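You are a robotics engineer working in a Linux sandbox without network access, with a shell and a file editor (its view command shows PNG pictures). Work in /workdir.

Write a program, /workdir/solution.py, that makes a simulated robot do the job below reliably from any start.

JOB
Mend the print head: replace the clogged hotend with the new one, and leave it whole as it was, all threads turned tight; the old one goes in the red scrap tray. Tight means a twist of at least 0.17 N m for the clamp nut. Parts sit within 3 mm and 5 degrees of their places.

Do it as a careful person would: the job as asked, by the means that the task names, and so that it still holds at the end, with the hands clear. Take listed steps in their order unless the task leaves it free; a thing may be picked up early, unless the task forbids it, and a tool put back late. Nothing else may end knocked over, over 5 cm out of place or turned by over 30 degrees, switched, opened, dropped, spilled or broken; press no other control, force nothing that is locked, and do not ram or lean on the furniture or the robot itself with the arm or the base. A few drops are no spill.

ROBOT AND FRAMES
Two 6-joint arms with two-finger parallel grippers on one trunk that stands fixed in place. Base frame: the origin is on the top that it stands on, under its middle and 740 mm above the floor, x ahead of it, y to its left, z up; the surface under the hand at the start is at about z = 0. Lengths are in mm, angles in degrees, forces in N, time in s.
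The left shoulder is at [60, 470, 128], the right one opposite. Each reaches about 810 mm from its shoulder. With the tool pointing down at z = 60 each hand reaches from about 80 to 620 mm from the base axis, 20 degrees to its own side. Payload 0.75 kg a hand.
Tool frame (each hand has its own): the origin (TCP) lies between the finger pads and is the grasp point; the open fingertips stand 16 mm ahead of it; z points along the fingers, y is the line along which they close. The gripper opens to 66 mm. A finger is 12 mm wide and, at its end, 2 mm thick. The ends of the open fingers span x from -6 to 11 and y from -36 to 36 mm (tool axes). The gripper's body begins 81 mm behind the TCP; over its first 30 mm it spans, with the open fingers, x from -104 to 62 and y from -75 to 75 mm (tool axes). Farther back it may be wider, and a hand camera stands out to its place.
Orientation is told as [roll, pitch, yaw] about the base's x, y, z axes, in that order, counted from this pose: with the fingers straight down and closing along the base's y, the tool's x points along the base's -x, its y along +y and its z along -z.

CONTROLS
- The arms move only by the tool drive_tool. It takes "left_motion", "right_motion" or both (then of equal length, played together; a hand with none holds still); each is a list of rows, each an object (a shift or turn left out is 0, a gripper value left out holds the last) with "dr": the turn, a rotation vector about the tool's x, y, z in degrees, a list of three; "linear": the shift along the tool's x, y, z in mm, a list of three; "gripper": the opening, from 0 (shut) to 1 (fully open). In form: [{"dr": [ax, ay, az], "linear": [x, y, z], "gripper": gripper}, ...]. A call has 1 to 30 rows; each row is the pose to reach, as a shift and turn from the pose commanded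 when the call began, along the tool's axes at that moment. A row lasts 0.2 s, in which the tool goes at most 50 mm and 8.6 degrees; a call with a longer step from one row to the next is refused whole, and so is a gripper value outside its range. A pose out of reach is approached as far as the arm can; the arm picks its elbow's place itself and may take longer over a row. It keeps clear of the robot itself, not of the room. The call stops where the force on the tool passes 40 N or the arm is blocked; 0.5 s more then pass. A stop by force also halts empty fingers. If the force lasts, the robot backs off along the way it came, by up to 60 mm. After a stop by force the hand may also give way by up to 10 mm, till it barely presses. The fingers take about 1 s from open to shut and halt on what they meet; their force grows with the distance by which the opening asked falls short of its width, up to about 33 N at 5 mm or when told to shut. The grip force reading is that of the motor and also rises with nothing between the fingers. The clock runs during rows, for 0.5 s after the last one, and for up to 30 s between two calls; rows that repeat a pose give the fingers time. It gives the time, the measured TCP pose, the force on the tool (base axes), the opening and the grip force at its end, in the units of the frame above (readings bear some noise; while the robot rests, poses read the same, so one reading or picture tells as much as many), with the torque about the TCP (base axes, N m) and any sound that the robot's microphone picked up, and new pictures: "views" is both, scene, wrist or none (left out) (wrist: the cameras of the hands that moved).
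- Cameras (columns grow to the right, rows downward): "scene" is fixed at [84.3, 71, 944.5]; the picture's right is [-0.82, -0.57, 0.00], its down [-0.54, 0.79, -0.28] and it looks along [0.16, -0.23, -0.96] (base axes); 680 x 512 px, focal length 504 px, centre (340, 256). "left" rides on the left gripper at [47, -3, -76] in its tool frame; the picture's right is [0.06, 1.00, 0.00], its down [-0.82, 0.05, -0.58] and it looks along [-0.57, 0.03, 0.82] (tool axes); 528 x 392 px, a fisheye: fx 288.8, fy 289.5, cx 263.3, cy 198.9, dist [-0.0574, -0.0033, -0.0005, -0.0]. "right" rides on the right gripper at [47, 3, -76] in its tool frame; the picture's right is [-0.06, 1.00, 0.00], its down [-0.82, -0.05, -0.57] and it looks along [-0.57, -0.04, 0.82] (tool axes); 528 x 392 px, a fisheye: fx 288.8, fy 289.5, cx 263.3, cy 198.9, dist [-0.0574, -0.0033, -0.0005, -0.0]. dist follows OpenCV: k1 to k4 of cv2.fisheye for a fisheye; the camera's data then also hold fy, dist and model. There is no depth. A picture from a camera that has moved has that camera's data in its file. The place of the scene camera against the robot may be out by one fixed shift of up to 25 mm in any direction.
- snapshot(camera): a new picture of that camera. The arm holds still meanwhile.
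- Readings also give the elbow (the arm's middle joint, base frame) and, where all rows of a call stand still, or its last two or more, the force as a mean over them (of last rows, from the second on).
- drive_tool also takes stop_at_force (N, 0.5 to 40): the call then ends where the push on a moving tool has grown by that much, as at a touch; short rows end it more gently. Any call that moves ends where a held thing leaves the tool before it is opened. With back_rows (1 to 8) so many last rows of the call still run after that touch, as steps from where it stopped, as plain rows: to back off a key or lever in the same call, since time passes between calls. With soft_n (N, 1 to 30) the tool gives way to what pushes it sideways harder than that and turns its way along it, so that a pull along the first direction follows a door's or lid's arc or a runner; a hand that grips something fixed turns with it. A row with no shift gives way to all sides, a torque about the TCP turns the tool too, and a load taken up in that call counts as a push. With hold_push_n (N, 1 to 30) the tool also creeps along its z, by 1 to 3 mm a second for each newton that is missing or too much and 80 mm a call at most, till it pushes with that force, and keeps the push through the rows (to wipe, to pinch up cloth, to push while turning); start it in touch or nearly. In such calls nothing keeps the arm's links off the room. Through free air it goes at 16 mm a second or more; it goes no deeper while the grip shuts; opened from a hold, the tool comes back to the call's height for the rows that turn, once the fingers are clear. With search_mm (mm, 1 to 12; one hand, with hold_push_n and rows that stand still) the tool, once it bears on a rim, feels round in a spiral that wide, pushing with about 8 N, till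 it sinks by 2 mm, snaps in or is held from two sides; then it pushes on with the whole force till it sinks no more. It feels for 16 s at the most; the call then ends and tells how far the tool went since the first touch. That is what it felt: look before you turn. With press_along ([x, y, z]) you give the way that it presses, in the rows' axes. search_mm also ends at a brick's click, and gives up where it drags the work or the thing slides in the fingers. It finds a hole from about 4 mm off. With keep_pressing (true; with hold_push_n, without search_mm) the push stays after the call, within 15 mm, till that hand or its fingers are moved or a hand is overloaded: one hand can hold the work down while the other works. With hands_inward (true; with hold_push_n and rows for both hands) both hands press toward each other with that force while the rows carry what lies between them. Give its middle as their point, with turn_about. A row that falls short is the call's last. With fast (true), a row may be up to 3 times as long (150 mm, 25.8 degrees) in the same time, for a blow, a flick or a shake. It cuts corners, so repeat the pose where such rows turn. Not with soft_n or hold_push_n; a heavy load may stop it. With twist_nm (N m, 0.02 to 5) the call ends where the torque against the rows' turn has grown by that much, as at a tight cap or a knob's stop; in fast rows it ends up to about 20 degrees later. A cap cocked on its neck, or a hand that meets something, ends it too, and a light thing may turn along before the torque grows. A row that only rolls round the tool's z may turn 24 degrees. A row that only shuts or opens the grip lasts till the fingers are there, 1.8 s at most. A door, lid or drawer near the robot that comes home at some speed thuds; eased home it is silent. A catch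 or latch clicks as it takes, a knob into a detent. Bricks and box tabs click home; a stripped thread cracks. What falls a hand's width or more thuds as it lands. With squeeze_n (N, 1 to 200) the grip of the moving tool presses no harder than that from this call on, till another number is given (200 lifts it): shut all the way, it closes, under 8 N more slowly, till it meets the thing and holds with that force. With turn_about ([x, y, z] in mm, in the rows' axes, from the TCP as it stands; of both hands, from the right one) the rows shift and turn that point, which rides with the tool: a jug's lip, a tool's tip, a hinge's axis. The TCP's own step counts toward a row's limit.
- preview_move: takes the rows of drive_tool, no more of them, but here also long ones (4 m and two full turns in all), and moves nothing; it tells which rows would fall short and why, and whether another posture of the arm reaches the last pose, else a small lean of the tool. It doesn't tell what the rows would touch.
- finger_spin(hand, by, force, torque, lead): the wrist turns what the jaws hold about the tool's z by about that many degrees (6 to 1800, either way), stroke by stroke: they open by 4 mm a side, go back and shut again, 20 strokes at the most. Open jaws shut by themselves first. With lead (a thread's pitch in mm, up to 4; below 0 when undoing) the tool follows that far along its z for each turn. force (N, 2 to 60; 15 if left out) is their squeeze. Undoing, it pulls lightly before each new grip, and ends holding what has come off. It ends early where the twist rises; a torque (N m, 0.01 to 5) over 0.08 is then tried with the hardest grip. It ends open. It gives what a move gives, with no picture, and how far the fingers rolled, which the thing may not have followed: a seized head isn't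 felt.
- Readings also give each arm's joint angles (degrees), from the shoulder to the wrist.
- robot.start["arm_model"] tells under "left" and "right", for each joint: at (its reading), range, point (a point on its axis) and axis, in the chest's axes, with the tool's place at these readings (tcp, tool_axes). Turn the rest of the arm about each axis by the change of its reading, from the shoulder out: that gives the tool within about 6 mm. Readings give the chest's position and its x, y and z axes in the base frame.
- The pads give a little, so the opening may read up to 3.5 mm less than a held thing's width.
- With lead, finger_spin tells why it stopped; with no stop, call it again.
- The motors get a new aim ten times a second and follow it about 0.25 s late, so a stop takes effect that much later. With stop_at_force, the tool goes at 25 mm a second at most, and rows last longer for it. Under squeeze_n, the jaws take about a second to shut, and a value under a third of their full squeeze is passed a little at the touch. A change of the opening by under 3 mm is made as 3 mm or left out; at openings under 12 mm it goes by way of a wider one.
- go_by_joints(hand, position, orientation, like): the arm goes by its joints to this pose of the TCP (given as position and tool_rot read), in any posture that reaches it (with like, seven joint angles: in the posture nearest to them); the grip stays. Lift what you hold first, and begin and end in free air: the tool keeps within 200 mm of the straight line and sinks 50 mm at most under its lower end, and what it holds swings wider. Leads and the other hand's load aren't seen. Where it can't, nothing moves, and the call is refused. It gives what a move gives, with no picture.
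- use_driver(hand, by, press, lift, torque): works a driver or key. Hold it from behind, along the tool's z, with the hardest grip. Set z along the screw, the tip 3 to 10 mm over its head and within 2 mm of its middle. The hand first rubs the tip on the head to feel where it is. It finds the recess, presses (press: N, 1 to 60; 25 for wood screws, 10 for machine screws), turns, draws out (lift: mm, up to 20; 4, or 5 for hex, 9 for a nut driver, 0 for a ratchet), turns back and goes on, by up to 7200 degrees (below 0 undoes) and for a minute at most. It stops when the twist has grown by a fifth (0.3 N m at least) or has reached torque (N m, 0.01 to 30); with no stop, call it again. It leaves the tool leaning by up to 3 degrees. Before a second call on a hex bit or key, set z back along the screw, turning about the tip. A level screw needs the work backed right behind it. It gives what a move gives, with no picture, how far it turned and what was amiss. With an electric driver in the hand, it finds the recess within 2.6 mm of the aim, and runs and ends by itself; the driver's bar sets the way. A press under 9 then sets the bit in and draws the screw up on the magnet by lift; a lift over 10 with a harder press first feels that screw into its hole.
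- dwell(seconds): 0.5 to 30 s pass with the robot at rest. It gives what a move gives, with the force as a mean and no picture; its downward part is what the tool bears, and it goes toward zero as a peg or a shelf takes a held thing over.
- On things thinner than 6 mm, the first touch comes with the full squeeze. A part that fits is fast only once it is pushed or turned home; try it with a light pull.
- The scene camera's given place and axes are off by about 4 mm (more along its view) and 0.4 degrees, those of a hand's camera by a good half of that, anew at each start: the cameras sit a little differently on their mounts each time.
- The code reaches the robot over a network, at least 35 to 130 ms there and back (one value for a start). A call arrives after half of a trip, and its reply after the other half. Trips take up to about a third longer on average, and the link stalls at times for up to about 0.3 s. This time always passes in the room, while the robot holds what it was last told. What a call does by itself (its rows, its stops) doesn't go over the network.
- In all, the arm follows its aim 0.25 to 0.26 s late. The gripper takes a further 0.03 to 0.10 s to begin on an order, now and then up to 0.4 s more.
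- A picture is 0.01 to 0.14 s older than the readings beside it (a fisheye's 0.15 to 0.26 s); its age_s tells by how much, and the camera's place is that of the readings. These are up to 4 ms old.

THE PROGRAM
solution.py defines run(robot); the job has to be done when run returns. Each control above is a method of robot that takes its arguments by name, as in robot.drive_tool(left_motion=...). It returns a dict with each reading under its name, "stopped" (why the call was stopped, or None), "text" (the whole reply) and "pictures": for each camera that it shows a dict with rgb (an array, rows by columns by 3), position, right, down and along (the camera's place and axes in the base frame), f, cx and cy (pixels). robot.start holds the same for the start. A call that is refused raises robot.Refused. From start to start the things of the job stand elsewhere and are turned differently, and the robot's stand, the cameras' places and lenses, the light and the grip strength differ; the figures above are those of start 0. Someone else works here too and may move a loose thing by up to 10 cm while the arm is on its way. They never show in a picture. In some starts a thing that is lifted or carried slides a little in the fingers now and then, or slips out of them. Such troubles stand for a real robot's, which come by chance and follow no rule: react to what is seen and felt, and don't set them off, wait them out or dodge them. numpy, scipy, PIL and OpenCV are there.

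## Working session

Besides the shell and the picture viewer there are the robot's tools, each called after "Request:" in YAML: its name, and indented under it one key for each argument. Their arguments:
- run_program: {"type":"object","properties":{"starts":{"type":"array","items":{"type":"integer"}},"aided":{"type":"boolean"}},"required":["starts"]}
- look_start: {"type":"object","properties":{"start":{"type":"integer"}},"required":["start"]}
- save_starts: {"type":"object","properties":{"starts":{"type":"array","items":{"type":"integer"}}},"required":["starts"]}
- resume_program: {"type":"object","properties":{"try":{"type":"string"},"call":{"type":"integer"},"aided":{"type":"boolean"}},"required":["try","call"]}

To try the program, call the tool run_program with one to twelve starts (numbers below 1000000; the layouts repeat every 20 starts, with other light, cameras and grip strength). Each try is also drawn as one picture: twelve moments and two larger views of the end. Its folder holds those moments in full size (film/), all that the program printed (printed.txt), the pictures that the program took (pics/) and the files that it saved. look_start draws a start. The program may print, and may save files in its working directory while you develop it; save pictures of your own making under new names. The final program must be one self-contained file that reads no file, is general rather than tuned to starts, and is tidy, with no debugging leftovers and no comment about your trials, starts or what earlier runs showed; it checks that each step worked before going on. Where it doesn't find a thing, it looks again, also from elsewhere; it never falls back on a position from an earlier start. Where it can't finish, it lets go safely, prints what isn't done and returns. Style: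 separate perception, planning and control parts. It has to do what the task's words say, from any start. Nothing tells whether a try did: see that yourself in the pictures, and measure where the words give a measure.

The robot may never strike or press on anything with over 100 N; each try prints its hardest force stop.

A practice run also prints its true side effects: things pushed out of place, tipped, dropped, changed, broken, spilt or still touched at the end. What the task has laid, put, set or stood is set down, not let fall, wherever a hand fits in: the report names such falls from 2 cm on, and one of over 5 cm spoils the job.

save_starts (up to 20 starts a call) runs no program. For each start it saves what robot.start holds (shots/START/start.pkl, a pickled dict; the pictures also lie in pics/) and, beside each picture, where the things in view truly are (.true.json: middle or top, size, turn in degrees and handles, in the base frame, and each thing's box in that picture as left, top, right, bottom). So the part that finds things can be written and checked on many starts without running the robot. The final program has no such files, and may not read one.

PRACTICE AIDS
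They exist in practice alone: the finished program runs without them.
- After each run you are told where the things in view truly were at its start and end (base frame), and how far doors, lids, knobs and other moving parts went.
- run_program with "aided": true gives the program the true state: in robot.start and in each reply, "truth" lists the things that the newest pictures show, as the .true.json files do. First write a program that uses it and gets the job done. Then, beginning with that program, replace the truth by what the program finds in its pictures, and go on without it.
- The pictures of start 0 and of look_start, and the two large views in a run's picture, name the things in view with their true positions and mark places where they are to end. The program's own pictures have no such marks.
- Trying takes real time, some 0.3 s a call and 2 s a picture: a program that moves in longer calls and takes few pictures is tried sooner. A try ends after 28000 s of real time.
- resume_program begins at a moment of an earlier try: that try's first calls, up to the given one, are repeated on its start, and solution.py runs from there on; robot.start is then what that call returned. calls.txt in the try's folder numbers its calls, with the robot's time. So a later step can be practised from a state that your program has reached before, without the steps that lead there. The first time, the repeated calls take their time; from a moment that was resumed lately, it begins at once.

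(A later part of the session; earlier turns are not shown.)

View /workdir/view/m.png

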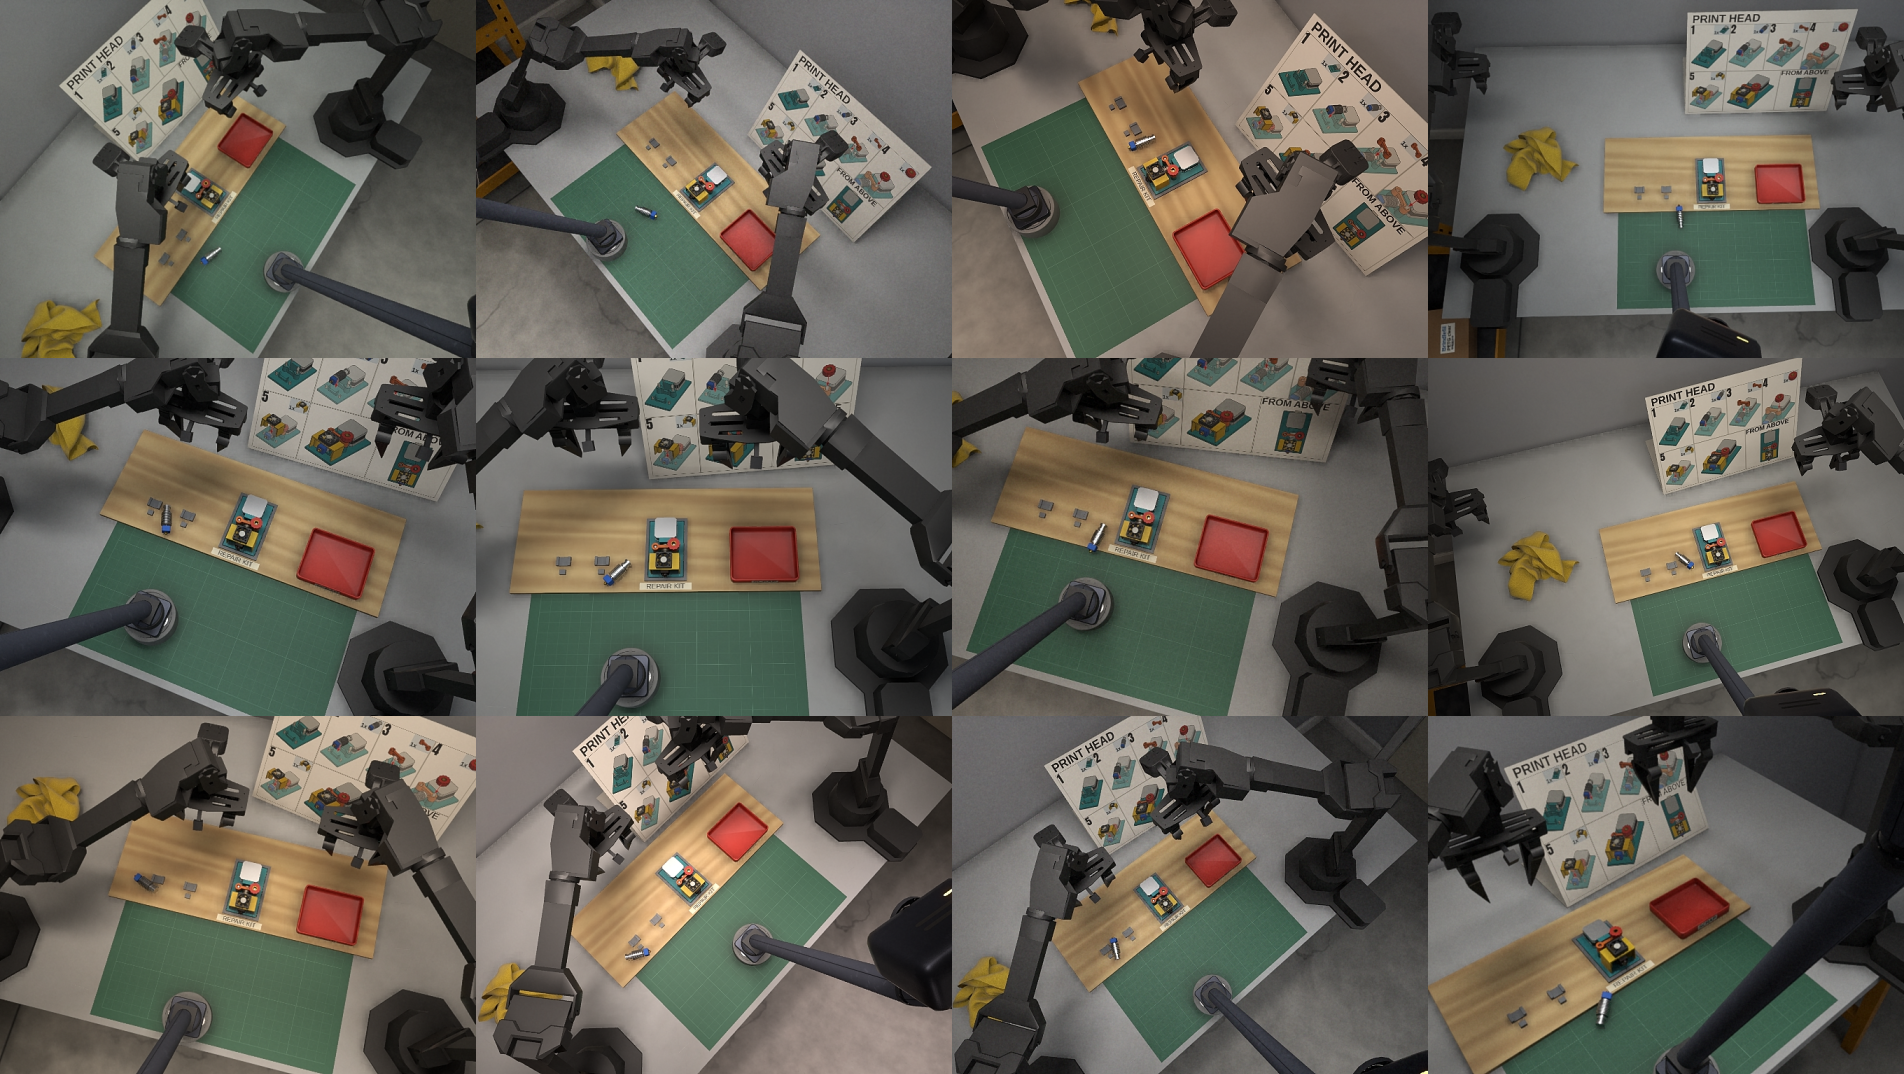

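```bash
cd /workdir && cat > dev/base.py <<'EOF'
import pickle, os
import numpy as np, cv2
from scipy.spatial.transform import Rotation as Rot
R0=np.diag([-1.,1.,-1.])
def rpy(r,p,y): return Rot.from_euler('xyz',[r,p,y],degrees=True).as_matrix()@R0
LOG=[]
class Arm:
    def __init__(s,robot,side):
        s.robot=robot; s.side=side; s.take(robot.start); s.cp=s.p.copy(); s.cR=s.R.copy()
    def take(s,r):
        s.r=r; k=s.side
        s.p=np.array(r[k+'_position']); s.R=rpy(*r[k+'_tool_rot']); s.f=np.array(r[k+'_contact_force'])
        s.w=r[k+'_gripper_width']; s.q=np.array(r[k+'_joint angles'])
    def go(s,p=None,R=None,grip=None,step=40,astep=8,hold=0,**kw):
        p=s.cp if p is None else np.array(p,float); R=s.cR if R is None else R
        while True:
            d=s.cR.T@(p-s.cp); rv=Rot.from_matrix(s.cR.T@R).as_rotvec(degrees=True)
            n=max(1,int(np.ceil(max(np.linalg.norm(d)/step,np.linalg.norm(rv)/astep))))
            m=min(n,30-hold)
            rows=[{'dr':list(rv*(i+1)/n),'linear':list(d*(i+1)/n)} for i in range(m)]
            if m==n: rows+= [dict(rows[-1]) for _ in range(hold)]
            if grip is not None:
                for r in rows: r['gripper']=grip
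            r=s.robot.drive_tool(**{s.side+'_motion':rows},**kw)
            s.cp=s.cp+s.cR@(d*m/n); s.cR=s.cR@Rot.from_rotvec(rv*m/n,degrees=True).as_matrix()
            s.take(r)
            if r['stopped']: print('STOP',r['text']); break
            if m==n: break
        print(s.side,'cmd',s.cp.round(1),'err',(s.p-s.cp).round(1),'rerr',Rot.from_matrix(s.R@s.cR.T).as_rotvec(degrees=True).round(1),'f',s.f,'w',s.w,'q',s.q,'t',r['time'])
        return r
    def snap(s,tag='',cam=None):
        r=s.robot.snapshot(camera=cam or s.side); r['tag']=tag; LOG.append(r); return r
def save():
    pickle.dump(LOG,open('log.pkl','wb'))
CAM={'left':np.array([47,-3,-76.]),'right':np.array([47,3,-76.])}
def lookat(side,target,dist,R):
    along=np.array([-.57,.03 if side=='left' else -.04,.82])
    c=np.array(target,float)-dist*(R@along)
    return c-R@CAM[side]
EOF
cat dev/base.py > solution.py; cat >> solution.py <<'EOF'
def run(robot):
    print(os.getcwd(), os.listdir('.'))
    L=Arm(robot,'left'); A=Arm(robot,'right')
    print(robot.start.get('truth'))
    L.go([300,330,250],rpy(0,0,0))
    # leaflet
    for y in (-120,-240,-350):
        for t in ([590,y,190],[530,y,90]):
            R=rpy(0,-15,0)
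            A.go(lookat('right',t,175,R),R,hold=2); r=A.snap('leaf')
    print(r['text'],r.keys())
    H=np.array([275,-55,35])
    A.go([280,-55,150],rpy(0,0,0))
    for (p,y,d) in [(35,0,150),(0,0,150),(-20,0,190),(0,45,150),(0,90,150),(-25,90,190),(0,135,150),(0,180,150),(0,90,160),(0,0,160),(0,-45,150),(0,-90,150)]:
        R=rpy(0,p,y)
        P=lookat('right',H,d,R); P[2]=max(P[2],85)
        A.go(P,R,hold=2); A.snap('head')
    A.snap('scene','scene')
    save()
EOF
```

```text
(no output)
```

Request:
run_program:
  starts: [0]
  aided: true

```text
start 0: the program ran to its end; ended at 46 s after 39 calls; force stops 0; side effects: none; picture: runs/002_start0/film.png
truly, at the start (base frame, mm): new hotend middle [177.0, 72.0, 11.0], turned -19.0 degrees; hotend clamp middle [290.0, -55.0, 38.0], turned -90.0 degrees; clamp nut middle [290.0, -73.0, 52.0], turned -90.0 degrees; fan shroud middle [259.0, -55.0, 37.0], turned -90.0 degrees; clogged hotend middle [265.0, -55.0, 31.0], turned -90.0 degrees; red scrap tray top [280.0, -245.0, 13.0], turned -90.0 degrees; print head carriage middle [297.0, -55.0, 30.0], turned -90.0 degrees; repair kit board middle [320.0, -55.0, 8.0], turned -90.0 degrees; red scrap tray middle [280.0, -245.0, 20.0], turned -90.0 degrees; print head leaflet middle [564.0, -241.0, 133.0], turned -95.0 degrees
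truly, at the end (base frame, mm): new hotend middle [177.0, 72.0, 11.0], turned -19.0 degrees; hotend clamp middle [290.0, -55.0, 38.0], turned -90.0 degrees; clamp nut middle [290.0, -73.0, 52.0], turned -90.0 degrees; fan shroud middle [259.0, -55.0, 37.0], turned -90.0 degrees; clogged hotend middle [265.0, -55.0, 31.0], turned -90.0 degrees; red scrap tray top [280.0, -245.0, 13.0], turned -90.0 degrees; print head carriage middle [297.0, -55.0, 30.0], turned -90.0 degrees; repair kit board middle [320.0, -55.0, 8.0], turned -90.0 degrees; red scrap tray middle [280.0, -245.0, 20.0], turned -90.0 degrees; yellow towel middle [375.0, 439.0, 25.0], its own corners [[405.0, 539.0, 8.0], [305.0, 458.0, 1.0], [349.0, 318.0, 3.0], [424.0, 486.0, 15.0]], 20% lying open; print head leaflet middle [564.0, -241.0, 133.0], turned -95.0 degrees
 [ 461.6 -236.   141.5] err [-34.1 -13.2   5.1] rerr [-0.1  3.1 -0.1] f [3.4 2.5 0.5] w 66.0 q [34.2  8.5  0.  95.7 -7.4 66.1 36.6] t 10.1
right cmd [ 521.6 -346.   241.5] err [-33.6 -13.1   6.8] rerr [ 0.5  2.4 -0.2] f [-3.7 -1.1 -1.5] w 66.0 q [15.9  8.1  0.  76.9 -3.  82.9 16.1] t 12.2
right cmd [ 461.6 -346.   141.5] err [-34.  -12.9   5. ] rerr [ 0.4  3.  -0.2] f [3.9 0.3 0.9] w 66.0 q [ 18.6  -0.5   0.  107.3  -3.9  61.8  20.3] t 13.9
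taken dict_keys(['stopped', 'text', 'taken', 'truth', 'pictures', 'tag'])
right cmd [280. -55. 150.] err [-34.3 -15.2  16. ] rerr [-0.2  1.5  0.4] f [-1.2 -3.5 -2.3] w 66.0 q [64.5 17.2  0.  78.8  1.3 84.9 64. ] t 16.5
right cmd [270.4 -52.   95.6] err [-35.6 -13.5  16.6] rerr [-0.3  1.7  0. ] f [-3.  -3.7 -1.1] w 66.0 q [54.1 32.4  0.  72.5 29.  97.9 52.2] t 18.5
right cmd [236.5 -52.   85. ] err [-34.4 -12.5  11.2] rerr [-0.9  2.1 -0.2] f [1.1 2.9 1.3] w 66.0 q [69.9 18.5  0.  90.6  1.8 72.5 69.5] t 20.6
right cmd [190.1 -50.4  89. ] err [-35.9 -11.7  13.5] rerr [-0.9  1.8  0.1] f [-1.1  5.1 -0.2] w 66.0 q [ 85.6  14.6   0.   97.1 -19.6  68.8  92.5] t 22.4
right cmd [245.7 -80.1  85. ] err [-38.  -14.7  17.1] rerr [-0.3  1.7 -0.1] f [-1.3 -2.9 -0.1] w 66.0 q [67.8 13.   0.  97.5  1.6 70.4 22.3] t 24.9
right cmd [272.  -93.5  85. ] err [-37.7 -12.3  17.1] rerr [-0.2  1.6 -0.3] f [-0.4 -0.4  0.1] w 66.0 q [ 63.8  13.1   0.   97.4   1.4  70.5 -26.5] t 27.2
right cmd [ 270.4 -144.3   85. ] err [-37.  -12.   14.3] rerr [-0.8  2.   0. ] f [1.3 3.  0.3] w 66.0 q [ 52.2  -4.8   0.  125.   23.5  43.9 -52.2] t 29.1
right cmd [300.1 -84.3  85. ] err [-36.8 -14.9  15.3] rerr [-0.3  2.  -0.3] f [-2.4 -2.3  0.1] w 66.0 q [ 60.5  16.8   0.   92.3   1.6  72.1 -74.8] t 31.9
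right cmd [313.5 -58.   85. ] err [-36.5 -14.9  15.4] rerr [-0.3  1.9 -0.4] f [-1.4 -3.3 -0.9] w 66.0 q [  60.7   22.2    0.    84.     1.5   75.  -119.4] t 34.2
right cmd [271.6 -99.2  90.2] err [-34.8 -12.8  11.4] rerr [-1.   2.4 -0. ] f [ 2.3  3.8 -0.3] w 66.0 q [ 62.9  13.    0.   97.6   1.7  71.4 -27.7] t 37.8
right cmd [230.8 -51.6  90.2] err [-35.9 -15.1  17.2] rerr [-0.   1.7  0.1] f [ 0.4 -3.4 -1.9] w 66.0 q [70.8 16.4  0.  91.5  1.7 72.7 70.1] t 41.3
right cmd [249.9 -25.7  85. ] err [-37.4 -14.5  16.7] rerr [-0.2  1.8  0.1] f [-0.7 -3.6 -0.6] w 66.0 q [ 69.7  22.5   0.   83.1   1.7  75.2 114.2] t 43.6
right cmd [278.  -16.5  85. ] err [-38.6 -14.   16.3] rerr [-0.4  1.8  0.3] f [-0.6 -3.4  0.6] w 66.0 q [ 67.1  26.3   0.   77.1   1.6  77.6 156.4] t 46.0
```

```bash
cd /workdir && ls runs runs/002_start0 runs/002_start0/pics | head -80 | tr '\n' ' '; cut -c1-260 runs/002_start0/printed.txt | head -12; head -8 runs/002_start0/calls.txt | cut -c1-300
```

```text
runs: 002_start0  runs/002_start0: calls.txt film film.png log.pkl pics printed.txt solution.py  runs/002_start0/pics: 000_left.json 000_left.png 000_right.json 000_right.png 000_scene.json 000_scene.png 003_right.json 003_right.png 006_right.json 006_right.png 008_right.json 008_right.png 010_right.json 010_right.png 013_right.json 013_right.png 015_right.json 015_right.png 019_right.json 019_right.png 021_right.json 021_right.png 023_right.json 023_right.png 026_right.json 026_right.png 028_right.json 028_right.png 030_right.json 030_right.png 033_right.json 033_right.png 035_right.json 035_right.png 038_right.json 038_right.png 040_right.json 040_right.png 043_right.json 043_right.png 045_right.json 045_right.png 046_scene.json 046_scene.png /workdir/runs/002_start0 ['.link', 'solution.py', 'printed.txt',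 'pics']
[{'name': 'new hotend', 'centre': [177.0, 72.0, 11.0], 'size': [22.0, 64.0, 22.0], 'yaw': -19.0, 'tilt': 112, 'foot_top_z': [-3.0, 25.0]}, {'name': 'hotend clamp', 'centre': [290.0, -55.0, 38.0], 'size': [50.0, 14.0, 14.0], 'yaw': -90.0, 'tilt': 0, 'foot_top_z
left cmd [300. 330. 250.] err [ 1.3  0.2 -1. ] rerr [-0.3  0.4  0.1] f [ 1.8 -1.8  2.4] w 66.0 q [ 29.7 -14.9   0.  101.9   0.5  93.3  29.8] t 2.2
right cmd [ 521.6 -116.   241.5] err [-33.4 -11.4  11.3] rerr [0.3 2.2 0.1] f [-1.9 -2.3 -0.8] w 66.0 q [ 41.7  44.4   0.   16.3  -8.7 109.3  38. ] t 4.2
right cmd [ 461.6 -116.   141.5] err [-37.7 -14.1  -4. ] rerr [-1.3  3.7  0. ] f [ 0.8  1.2 -1.1] w 66.0 q [46.7 24.1  0.  74.5 -9.4 74.8 48.4] t 6.2
right cmd [ 521.6 -236.   241.5] err [-30.3 -13.3  -3.5] rerr [-0.4  3.4 -0.3] f [-0.6 -0.3 -2.1] w 66.0 q [29.6 18.8  0.  63.4 -6.  88.  29.5] t 8.3
right cmd [ 461.6 -236.   141.5] err [-34.1 -13.2   5.1] rerr [-0.1  3.1 -0.1] f [3.4 2.5 0.5] w 66.0 q [34.2  8.5  0.  95.7 -7.4 66.1 36.6] t 10.1
right cmd [ 521.6 -346.   241.5] err [-33.6 -13.1   6.8] rerr [ 0.5  2.4 -0.2] f [-3.7 -1.1 -1.5] w 66.0 q [15.9  8.1  0.  76.9 -3.  82.9 16.1] t 12.2
right cmd [ 461.6 -346.   141.5] err [-34.  -12.9   5. ] rerr [ 0.4  3.  -0.2] f [3.9 0.3 0.9] w 66.0 q [ 18.6  -0.5   0.  107.3  -3.9  61.8  20.3] t 13.9
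taken dict_keys(['stopped', 'text', 'taken', 'truth', 'pictures', 'tag'])
right cmd [280. -55. 150.] err [-34.3 -15.2  16. ] rerr [-0.2  1.5  0.4] f [-1.2 -3.5 -2.3] w 66.0 q [64.5 17.2  0.  78.8  1.3 84.9 64. ] t 16.5
right cmd [270.4 -52.   95.6] err [-35.6 -13.5  16.6] rerr [-0.3  1.7  0. ] f [-3.  -3.7 -1.1] w 66.0 q [54.1 32.4  0.  72.5 29.  97.9 52.2] t 18.5
1 2.2 s drive_tool
2 4.2 s drive_tool
3 4.4 s snapshot
4 6.2 s drive_tool
5 6.3 s snapshot
6 8.3 s drive_tool
7 8.4 s snapshot
8 10.1 s drive_tool
```

View /workdir/runs/002_start0/film.png

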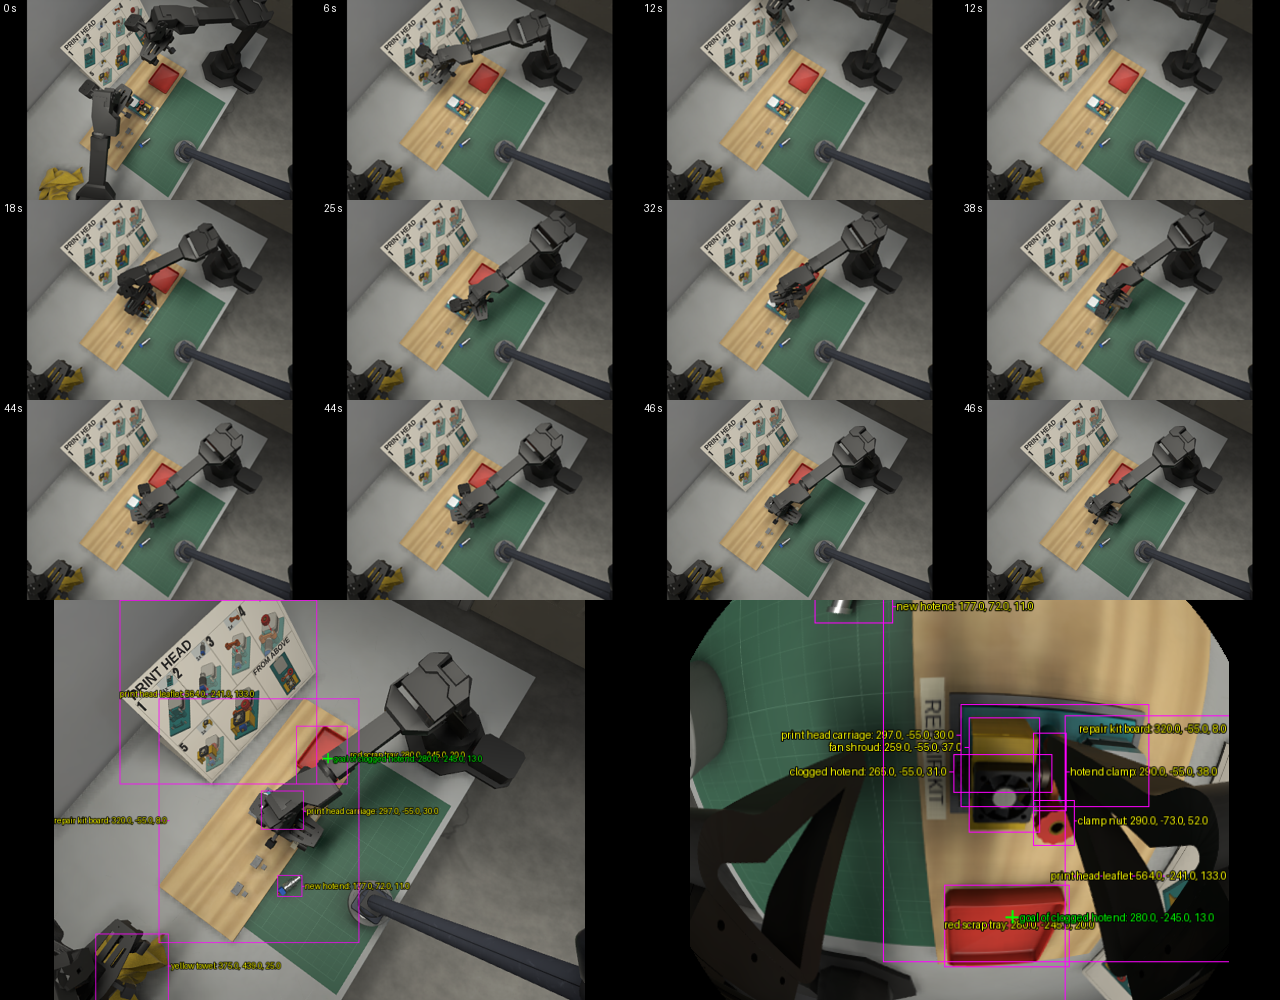

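```bash
cd /workdir && cat > dev/mont.py <<'EOF'
import sys,cv2,numpy as np
def mont(ims,cols,out,s=1.0):
    ims=[cv2.resize(i,None,fx=s,fy=s,interpolation=cv2.INTER_CUBIC if s>1 else cv2.INTER_AREA) for i in ims]
    h=max(i.shape[0] for i in ims); w=max(i.shape[1] for i in ims)
    ims=[cv2.copyMakeBorder(i,0,h-i.shape[0],0,w-i.shape[1],0) for i in ims]
    while len(ims)%cols: ims.append(np.zeros_like(ims[0]))
    cv2.imwrite(out,np.vstack([np.hstack(ims[i:i+cols]) for i in range(0,len(ims),cols)]))
EOF
python3 -c "
import sys; sys.path.insert(0,'dev')
from mont import *
import pickle
L=pickle.load(open('runs/002_start0/log.pkl','rb'))
mont([np.ascontiguousarray(r['pictures']['right']['rgb'][::-1,::-1,::-1]) for r in L if r['tag']=='leaf'],3,'view/a.png',1.2)
mont([np.ascontiguousarray(r['pictures']['right']['rgb'][::-1,::-1,::-1][:330,90:440]) for r in L if r['tag']=='head'],4,'view/b.png',1.4)
"
```

```text
(no output)
```

View /workdir/view/a.png

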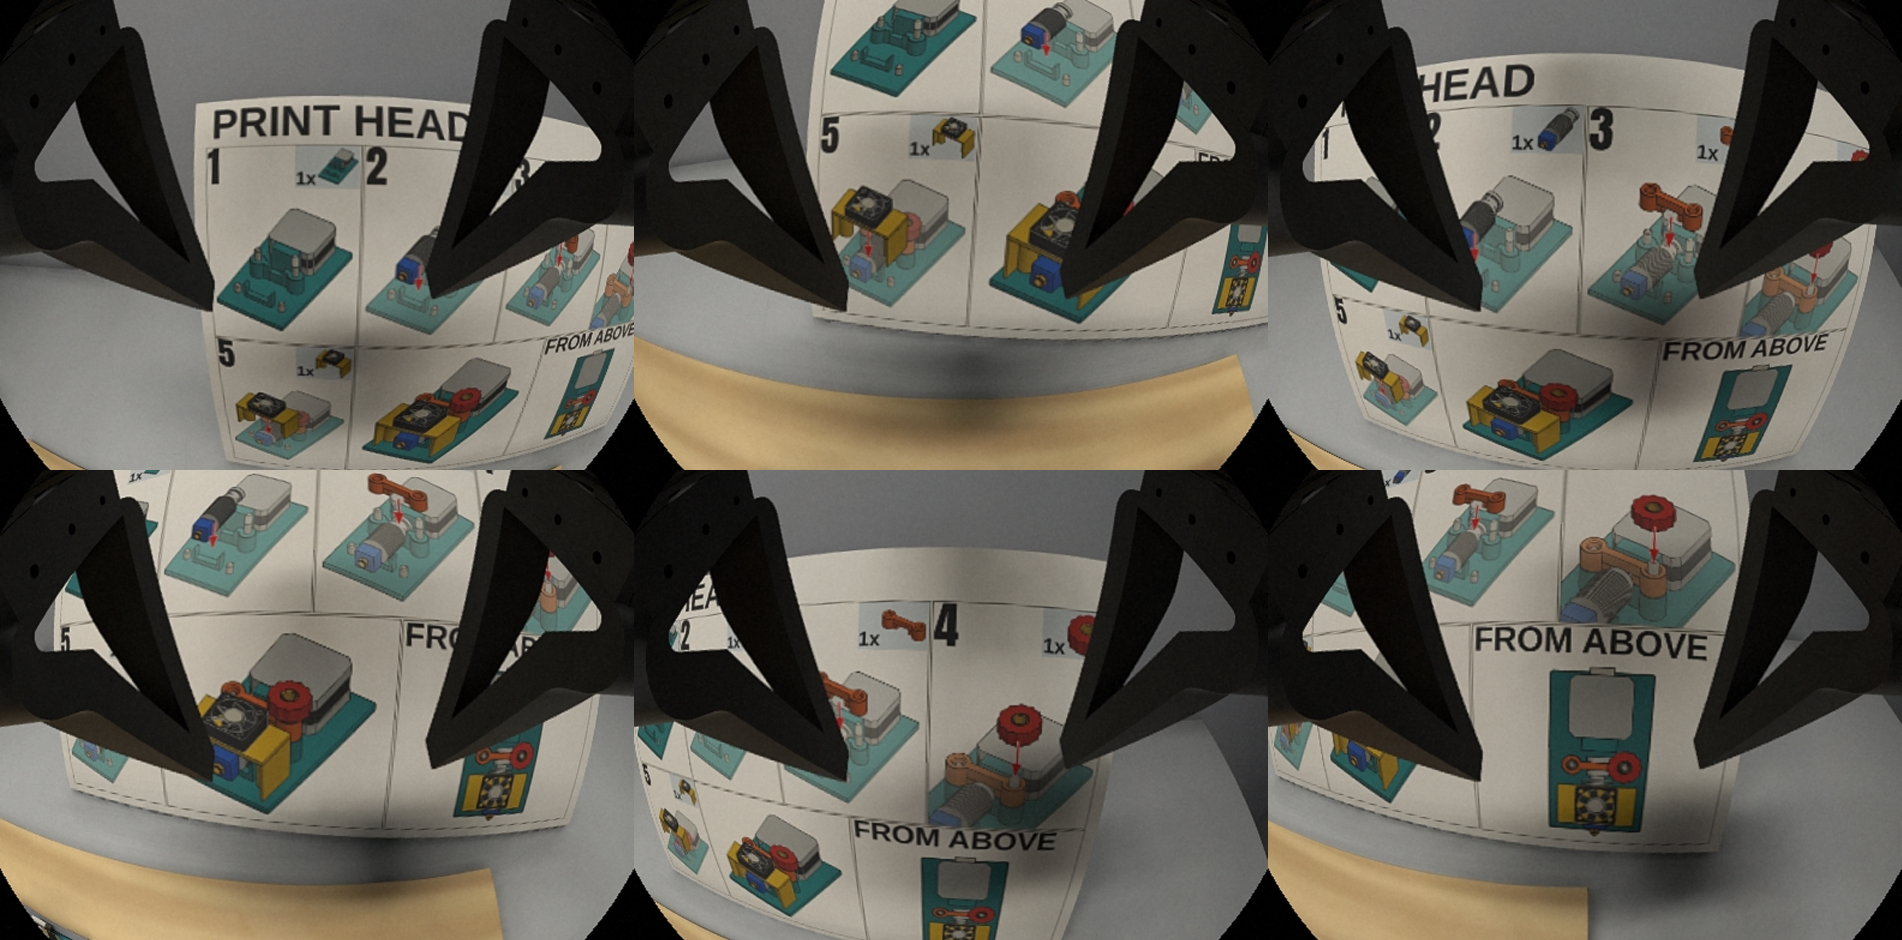

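View /workdir/view/b.png

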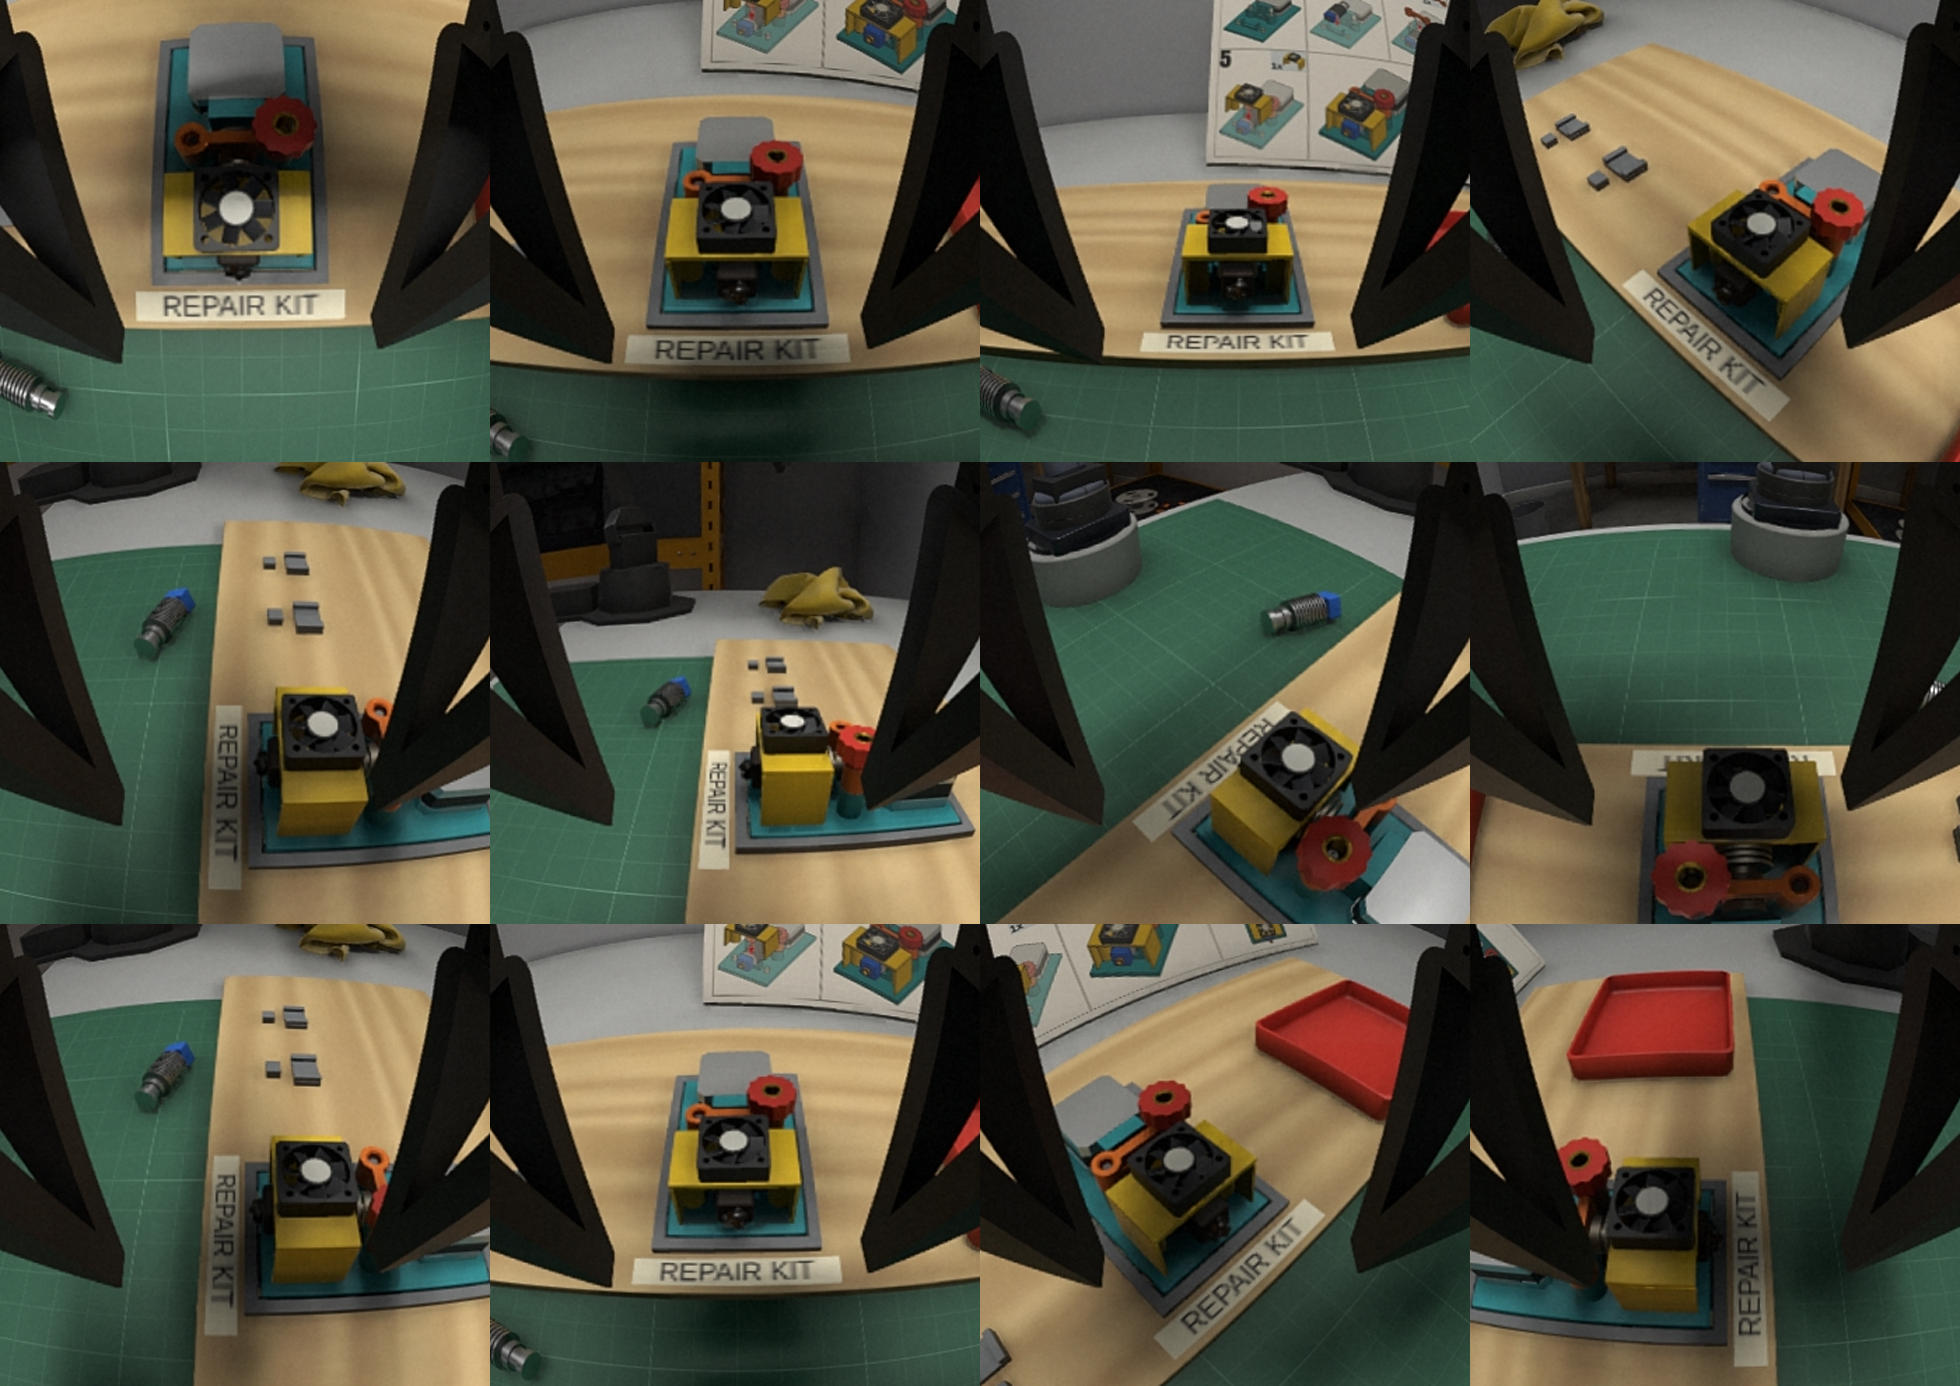

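```bash
cd /workdir && cat dev/base.py > solution.py; cat >> solution.py <<'EOF'
def run(robot):
    L=Arm(robot,'left'); A=Arm(robot,'right')
    r=L.go([300,330,250],rpy(0,0,0)); print(r['text']); print(r.keys())
    print(robot.preview_move(left_motion=[{'linear':[0,0,0]}]))
    print(robot.preview_move(left_motion=[{'linear':[-900,0,0]}])['text'])
    H=np.array([177,72,11])
    L.go([200,120,120],rpy(0,0,-19))
    for (p,y,d) in [(35,-19,125),(10,-19,125),(-25,-64,125),(35,-109,125),(0,-109,125),(-40,-109,135),(0,-154,125),(-20,-199,125),(0,-109,140),(0,-19,140),(0,26,125),(0,71,125)]:
        R=rpy(0,p,y)
        P=lookat('left',H,d,R); P[2]=max(P[2],45)
        L.go(P,R,hold=2); L.snap('hot')
    L.go([250,200,120],rpy(0,0,0))
    for g in (1,.75,.5,.25,0,1):
        L.go(grip=g,hold=2); L.snap('grip%.2f'%g)
    L.go([300,330,250],rpy(0,0,0))
    A.go([280,-55,110],rpy(0,0,0),hold=3)
    for ax in range(3):
        for s in [1]*6+[-1]*10+[1]*4:
            d=np.zeros(3); d[ax]=s
            A.go(A.cp+d)
    save()
EOF
```

```text
(no output)
```

Request:
run_program:
  starts: [0]
  aided: true

```text
start 0: the program ran to its end; ended at 101 s after 103 calls; force stops 0; side effects: none; picture: runs/003_start0/film.png
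truly, at the start (base frame, mm): new hotend middle [177.0, 72.0, 11.0], turned -19.0 degrees; hotend clamp middle [290.0, -55.0, 38.0], turned -90.0 degrees; clamp nut middle [290.0, -73.0, 52.0], turned -90.0 degrees; fan shroud middle [259.0, -55.0, 37.0], turned -90.0 degrees; clogged hotend middle [265.0, -55.0, 31.0], turned -90.0 degrees; red scrap tray top [280.0, -245.0, 13.0], turned -90.0 degrees; print head carriage middle [297.0, -55.0, 30.0], turned -90.0 degrees; repair kit board middle [320.0, -55.0, 8.0], turned -90.0 degrees; red scrap tray middle [280.0, -245.0, 20.0], turned -90.0 degrees; print head leaflet middle [564.0, -241.0, 133.0], turned -95.0 degrees
truly, at the end (base frame, mm): new hotend middle [177.0, 72.0, 11.0], turned -19.0 degrees; hotend clamp middle [290.0, -55.0, 38.0], turned -90.0 degrees; clamp nut middle [290.0, -73.0, 52.0], turned -90.0 degrees; fan shroud middle [259.0, -55.0, 37.0], turned -90.0 degrees; clogged hotend middle [265.0, -55.0, 31.0], turned -90.0 degrees; red scrap tray top [280.0, -245.0, 13.0], turned -90.0 degrees; print head carriage middle [297.0, -55.0, 30.0], turned -90.0 degrees; repair kit board middle [320.0, -55.0, 8.0], turned -90.0 degrees; red scrap tray middle [280.0, -245.0, 20.0], turned -90.0 degrees; yellow towel middle [375.0, 439.0, 25.0], its own corners [[405.0, 539.0, 8.0], [305.0, 458.0, 1.0], [349.0, 318.0, 3.0], [424.0, 486.0, 15.0]], 20% lying open; print head leaflet middle [564.0, -241.0, 133.0], turned -95.0 degrees
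-1.3 -8. ] rerr [-1.   0.4  0. ] f [-0.4 -0.7 -1.7] w 66.0 q [62.1 24.9  0.  78.7 -0.1 77.5 62. ] t 87.3
right cmd [280. -55. 114.] err [ 0.  -1.  -7.9] rerr [-0.9  0.3  0. ] f [-0.9 -1.1 -1.2] w 66.0 q [62.1 24.9  0.  78.4 -0.1 77.6 62. ] t 88.2
right cmd [280. -55. 115.] err [-0.3 -1.5 -8.8] rerr [-1.1  0.4  0. ] f [-0.8 -1.2 -1.4] w 66.0 q [62.1 24.9  0.  78.4 -0.1 77.9 62. ] t 89.0
right cmd [280. -55. 116.] err [-0.2 -1.4 -9.2] rerr [-1.   0.4  0. ] f [ 0.  -1.5 -1.7] w 66.0 q [62.1 24.9  0.  78.3 -0.1 77.9 62. ] t 89.8
right cmd [280. -55. 115.] err [-0.2 -1.4 -8.2] rerr [-1.   0.4  0. ] f [-0.9 -1.3 -0.7] w 66.0 q [62.1 24.9  0.  78.3 -0.1 77.9 62. ] t 90.7
right cmd [280. -55. 114.] err [-0.2 -1.4 -7.1] rerr [-1.   0.4  0. ] f [-1.4 -0.5 -1.4] w 66.0 q [62.1 24.9  0.  78.3 -0.1 77.9 62. ] t 91.5
right cmd [280. -55. 113.] err [-0.2 -1.4 -6.1] rerr [-1.   0.4  0. ] f [ 0.  -0.8 -0.4] w 66.0 q [62.1 24.9  0.  78.3 -0.1 77.9 62. ] t 92.3
right cmd [280. -55. 112.] err [-0.2 -0.7 -5.3] rerr [-0.8  0.3  0. ] f [0.7 1.2 0.1] w 66.0 q [62.1 24.9  0.  78.3 -0.1 77.7 62. ] t 93.2
right cmd [280. -55. 111.] err [ 0.  -0.3 -4.3] rerr [-0.7  0.3  0. ] f [0.8 2.8 0.5] w 66.0 q [62.1 24.9  0.  78.3 -0.1 77.6 62. ] t 94.0
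right cmd [280. -55. 110.] err [ 0.7  0.2 -3.2] rerr [-0.6  0.2  0. ] f [1.6 2.6 0.4] w 66.0 q [62.1 24.9  0.  78.3 -0.1 77.4 62. ] t 94.9
right cmd [280. -55. 109.] err [ 0.9  0.5 -2.2] rerr [-0.5  0.1  0. ] f [0.9 2.5 0.7] w 66.0 q [62.1 24.9  0.  78.3 -0.1 77.3 62. ] t 95.7
right cmd [280. -55. 108.] err [ 0.9  0.5 -1.2] rerr [-0.5  0.1  0. ] f [ 2.   1.6 -0.3] w 66.0 q [62.1 24.9  0.  78.3 -0.1 77.3 62. ] t 96.5
right cmd [280. -55. 107.] err [ 1.1  1.  -0.3] rerr [-0.4  0.1  0. ] f [2.  1.9 1.1] w 66.0 q [62.1 24.9  0.  78.3 -0.1 77.2 62. ] t 97.3
right cmd [280. -55. 106.] err [ 0.6  0.4 -0.7] rerr [-0.4  0.1  0. ] f [0.2 0.6 0.7] w 66.0 q [62.1 24.9  0.  78.7 -0.1 76.9 62. ] t 98.2
right cmd [280. -55. 107.] err [ 0.6  0.5 -1.7] rerr [-0.4  0.1  0. ] f [0.7 0.5 0.2] w 66.0 q [62.1 24.9  0.  78.7 -0.1 76.9 62. ] t 99.0
right cmd [280. -55. 108.] err [ 0.6  0.5 -2.7] rerr [-0.4  0.1  0. ] f [-0.3 -0.3 -0.7] w 66.0 q [62.1 24.9  0.  78.7 -0.1 76.9 62. ] t 99.8
right cmd [280. -55. 109.] err [ 0.5  0.3 -3.7] rerr [-0.5  0.1  0. ] f [ 0.2 -0.5 -0.6] w 66.0 q [62.1 24.9  0.  78.7 -0.1 76.9 62. ] t 100.6
right cmd [280. -55. 110.] err [ 0.3 -0.1 -4.7] rerr [-0.6  0.2  0. ] f [ 0.2  0.1 -1. ] w 66.0 q [62.1 24.9  0.  78.7 -0.1 77.1 62. ] t 101.4
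```

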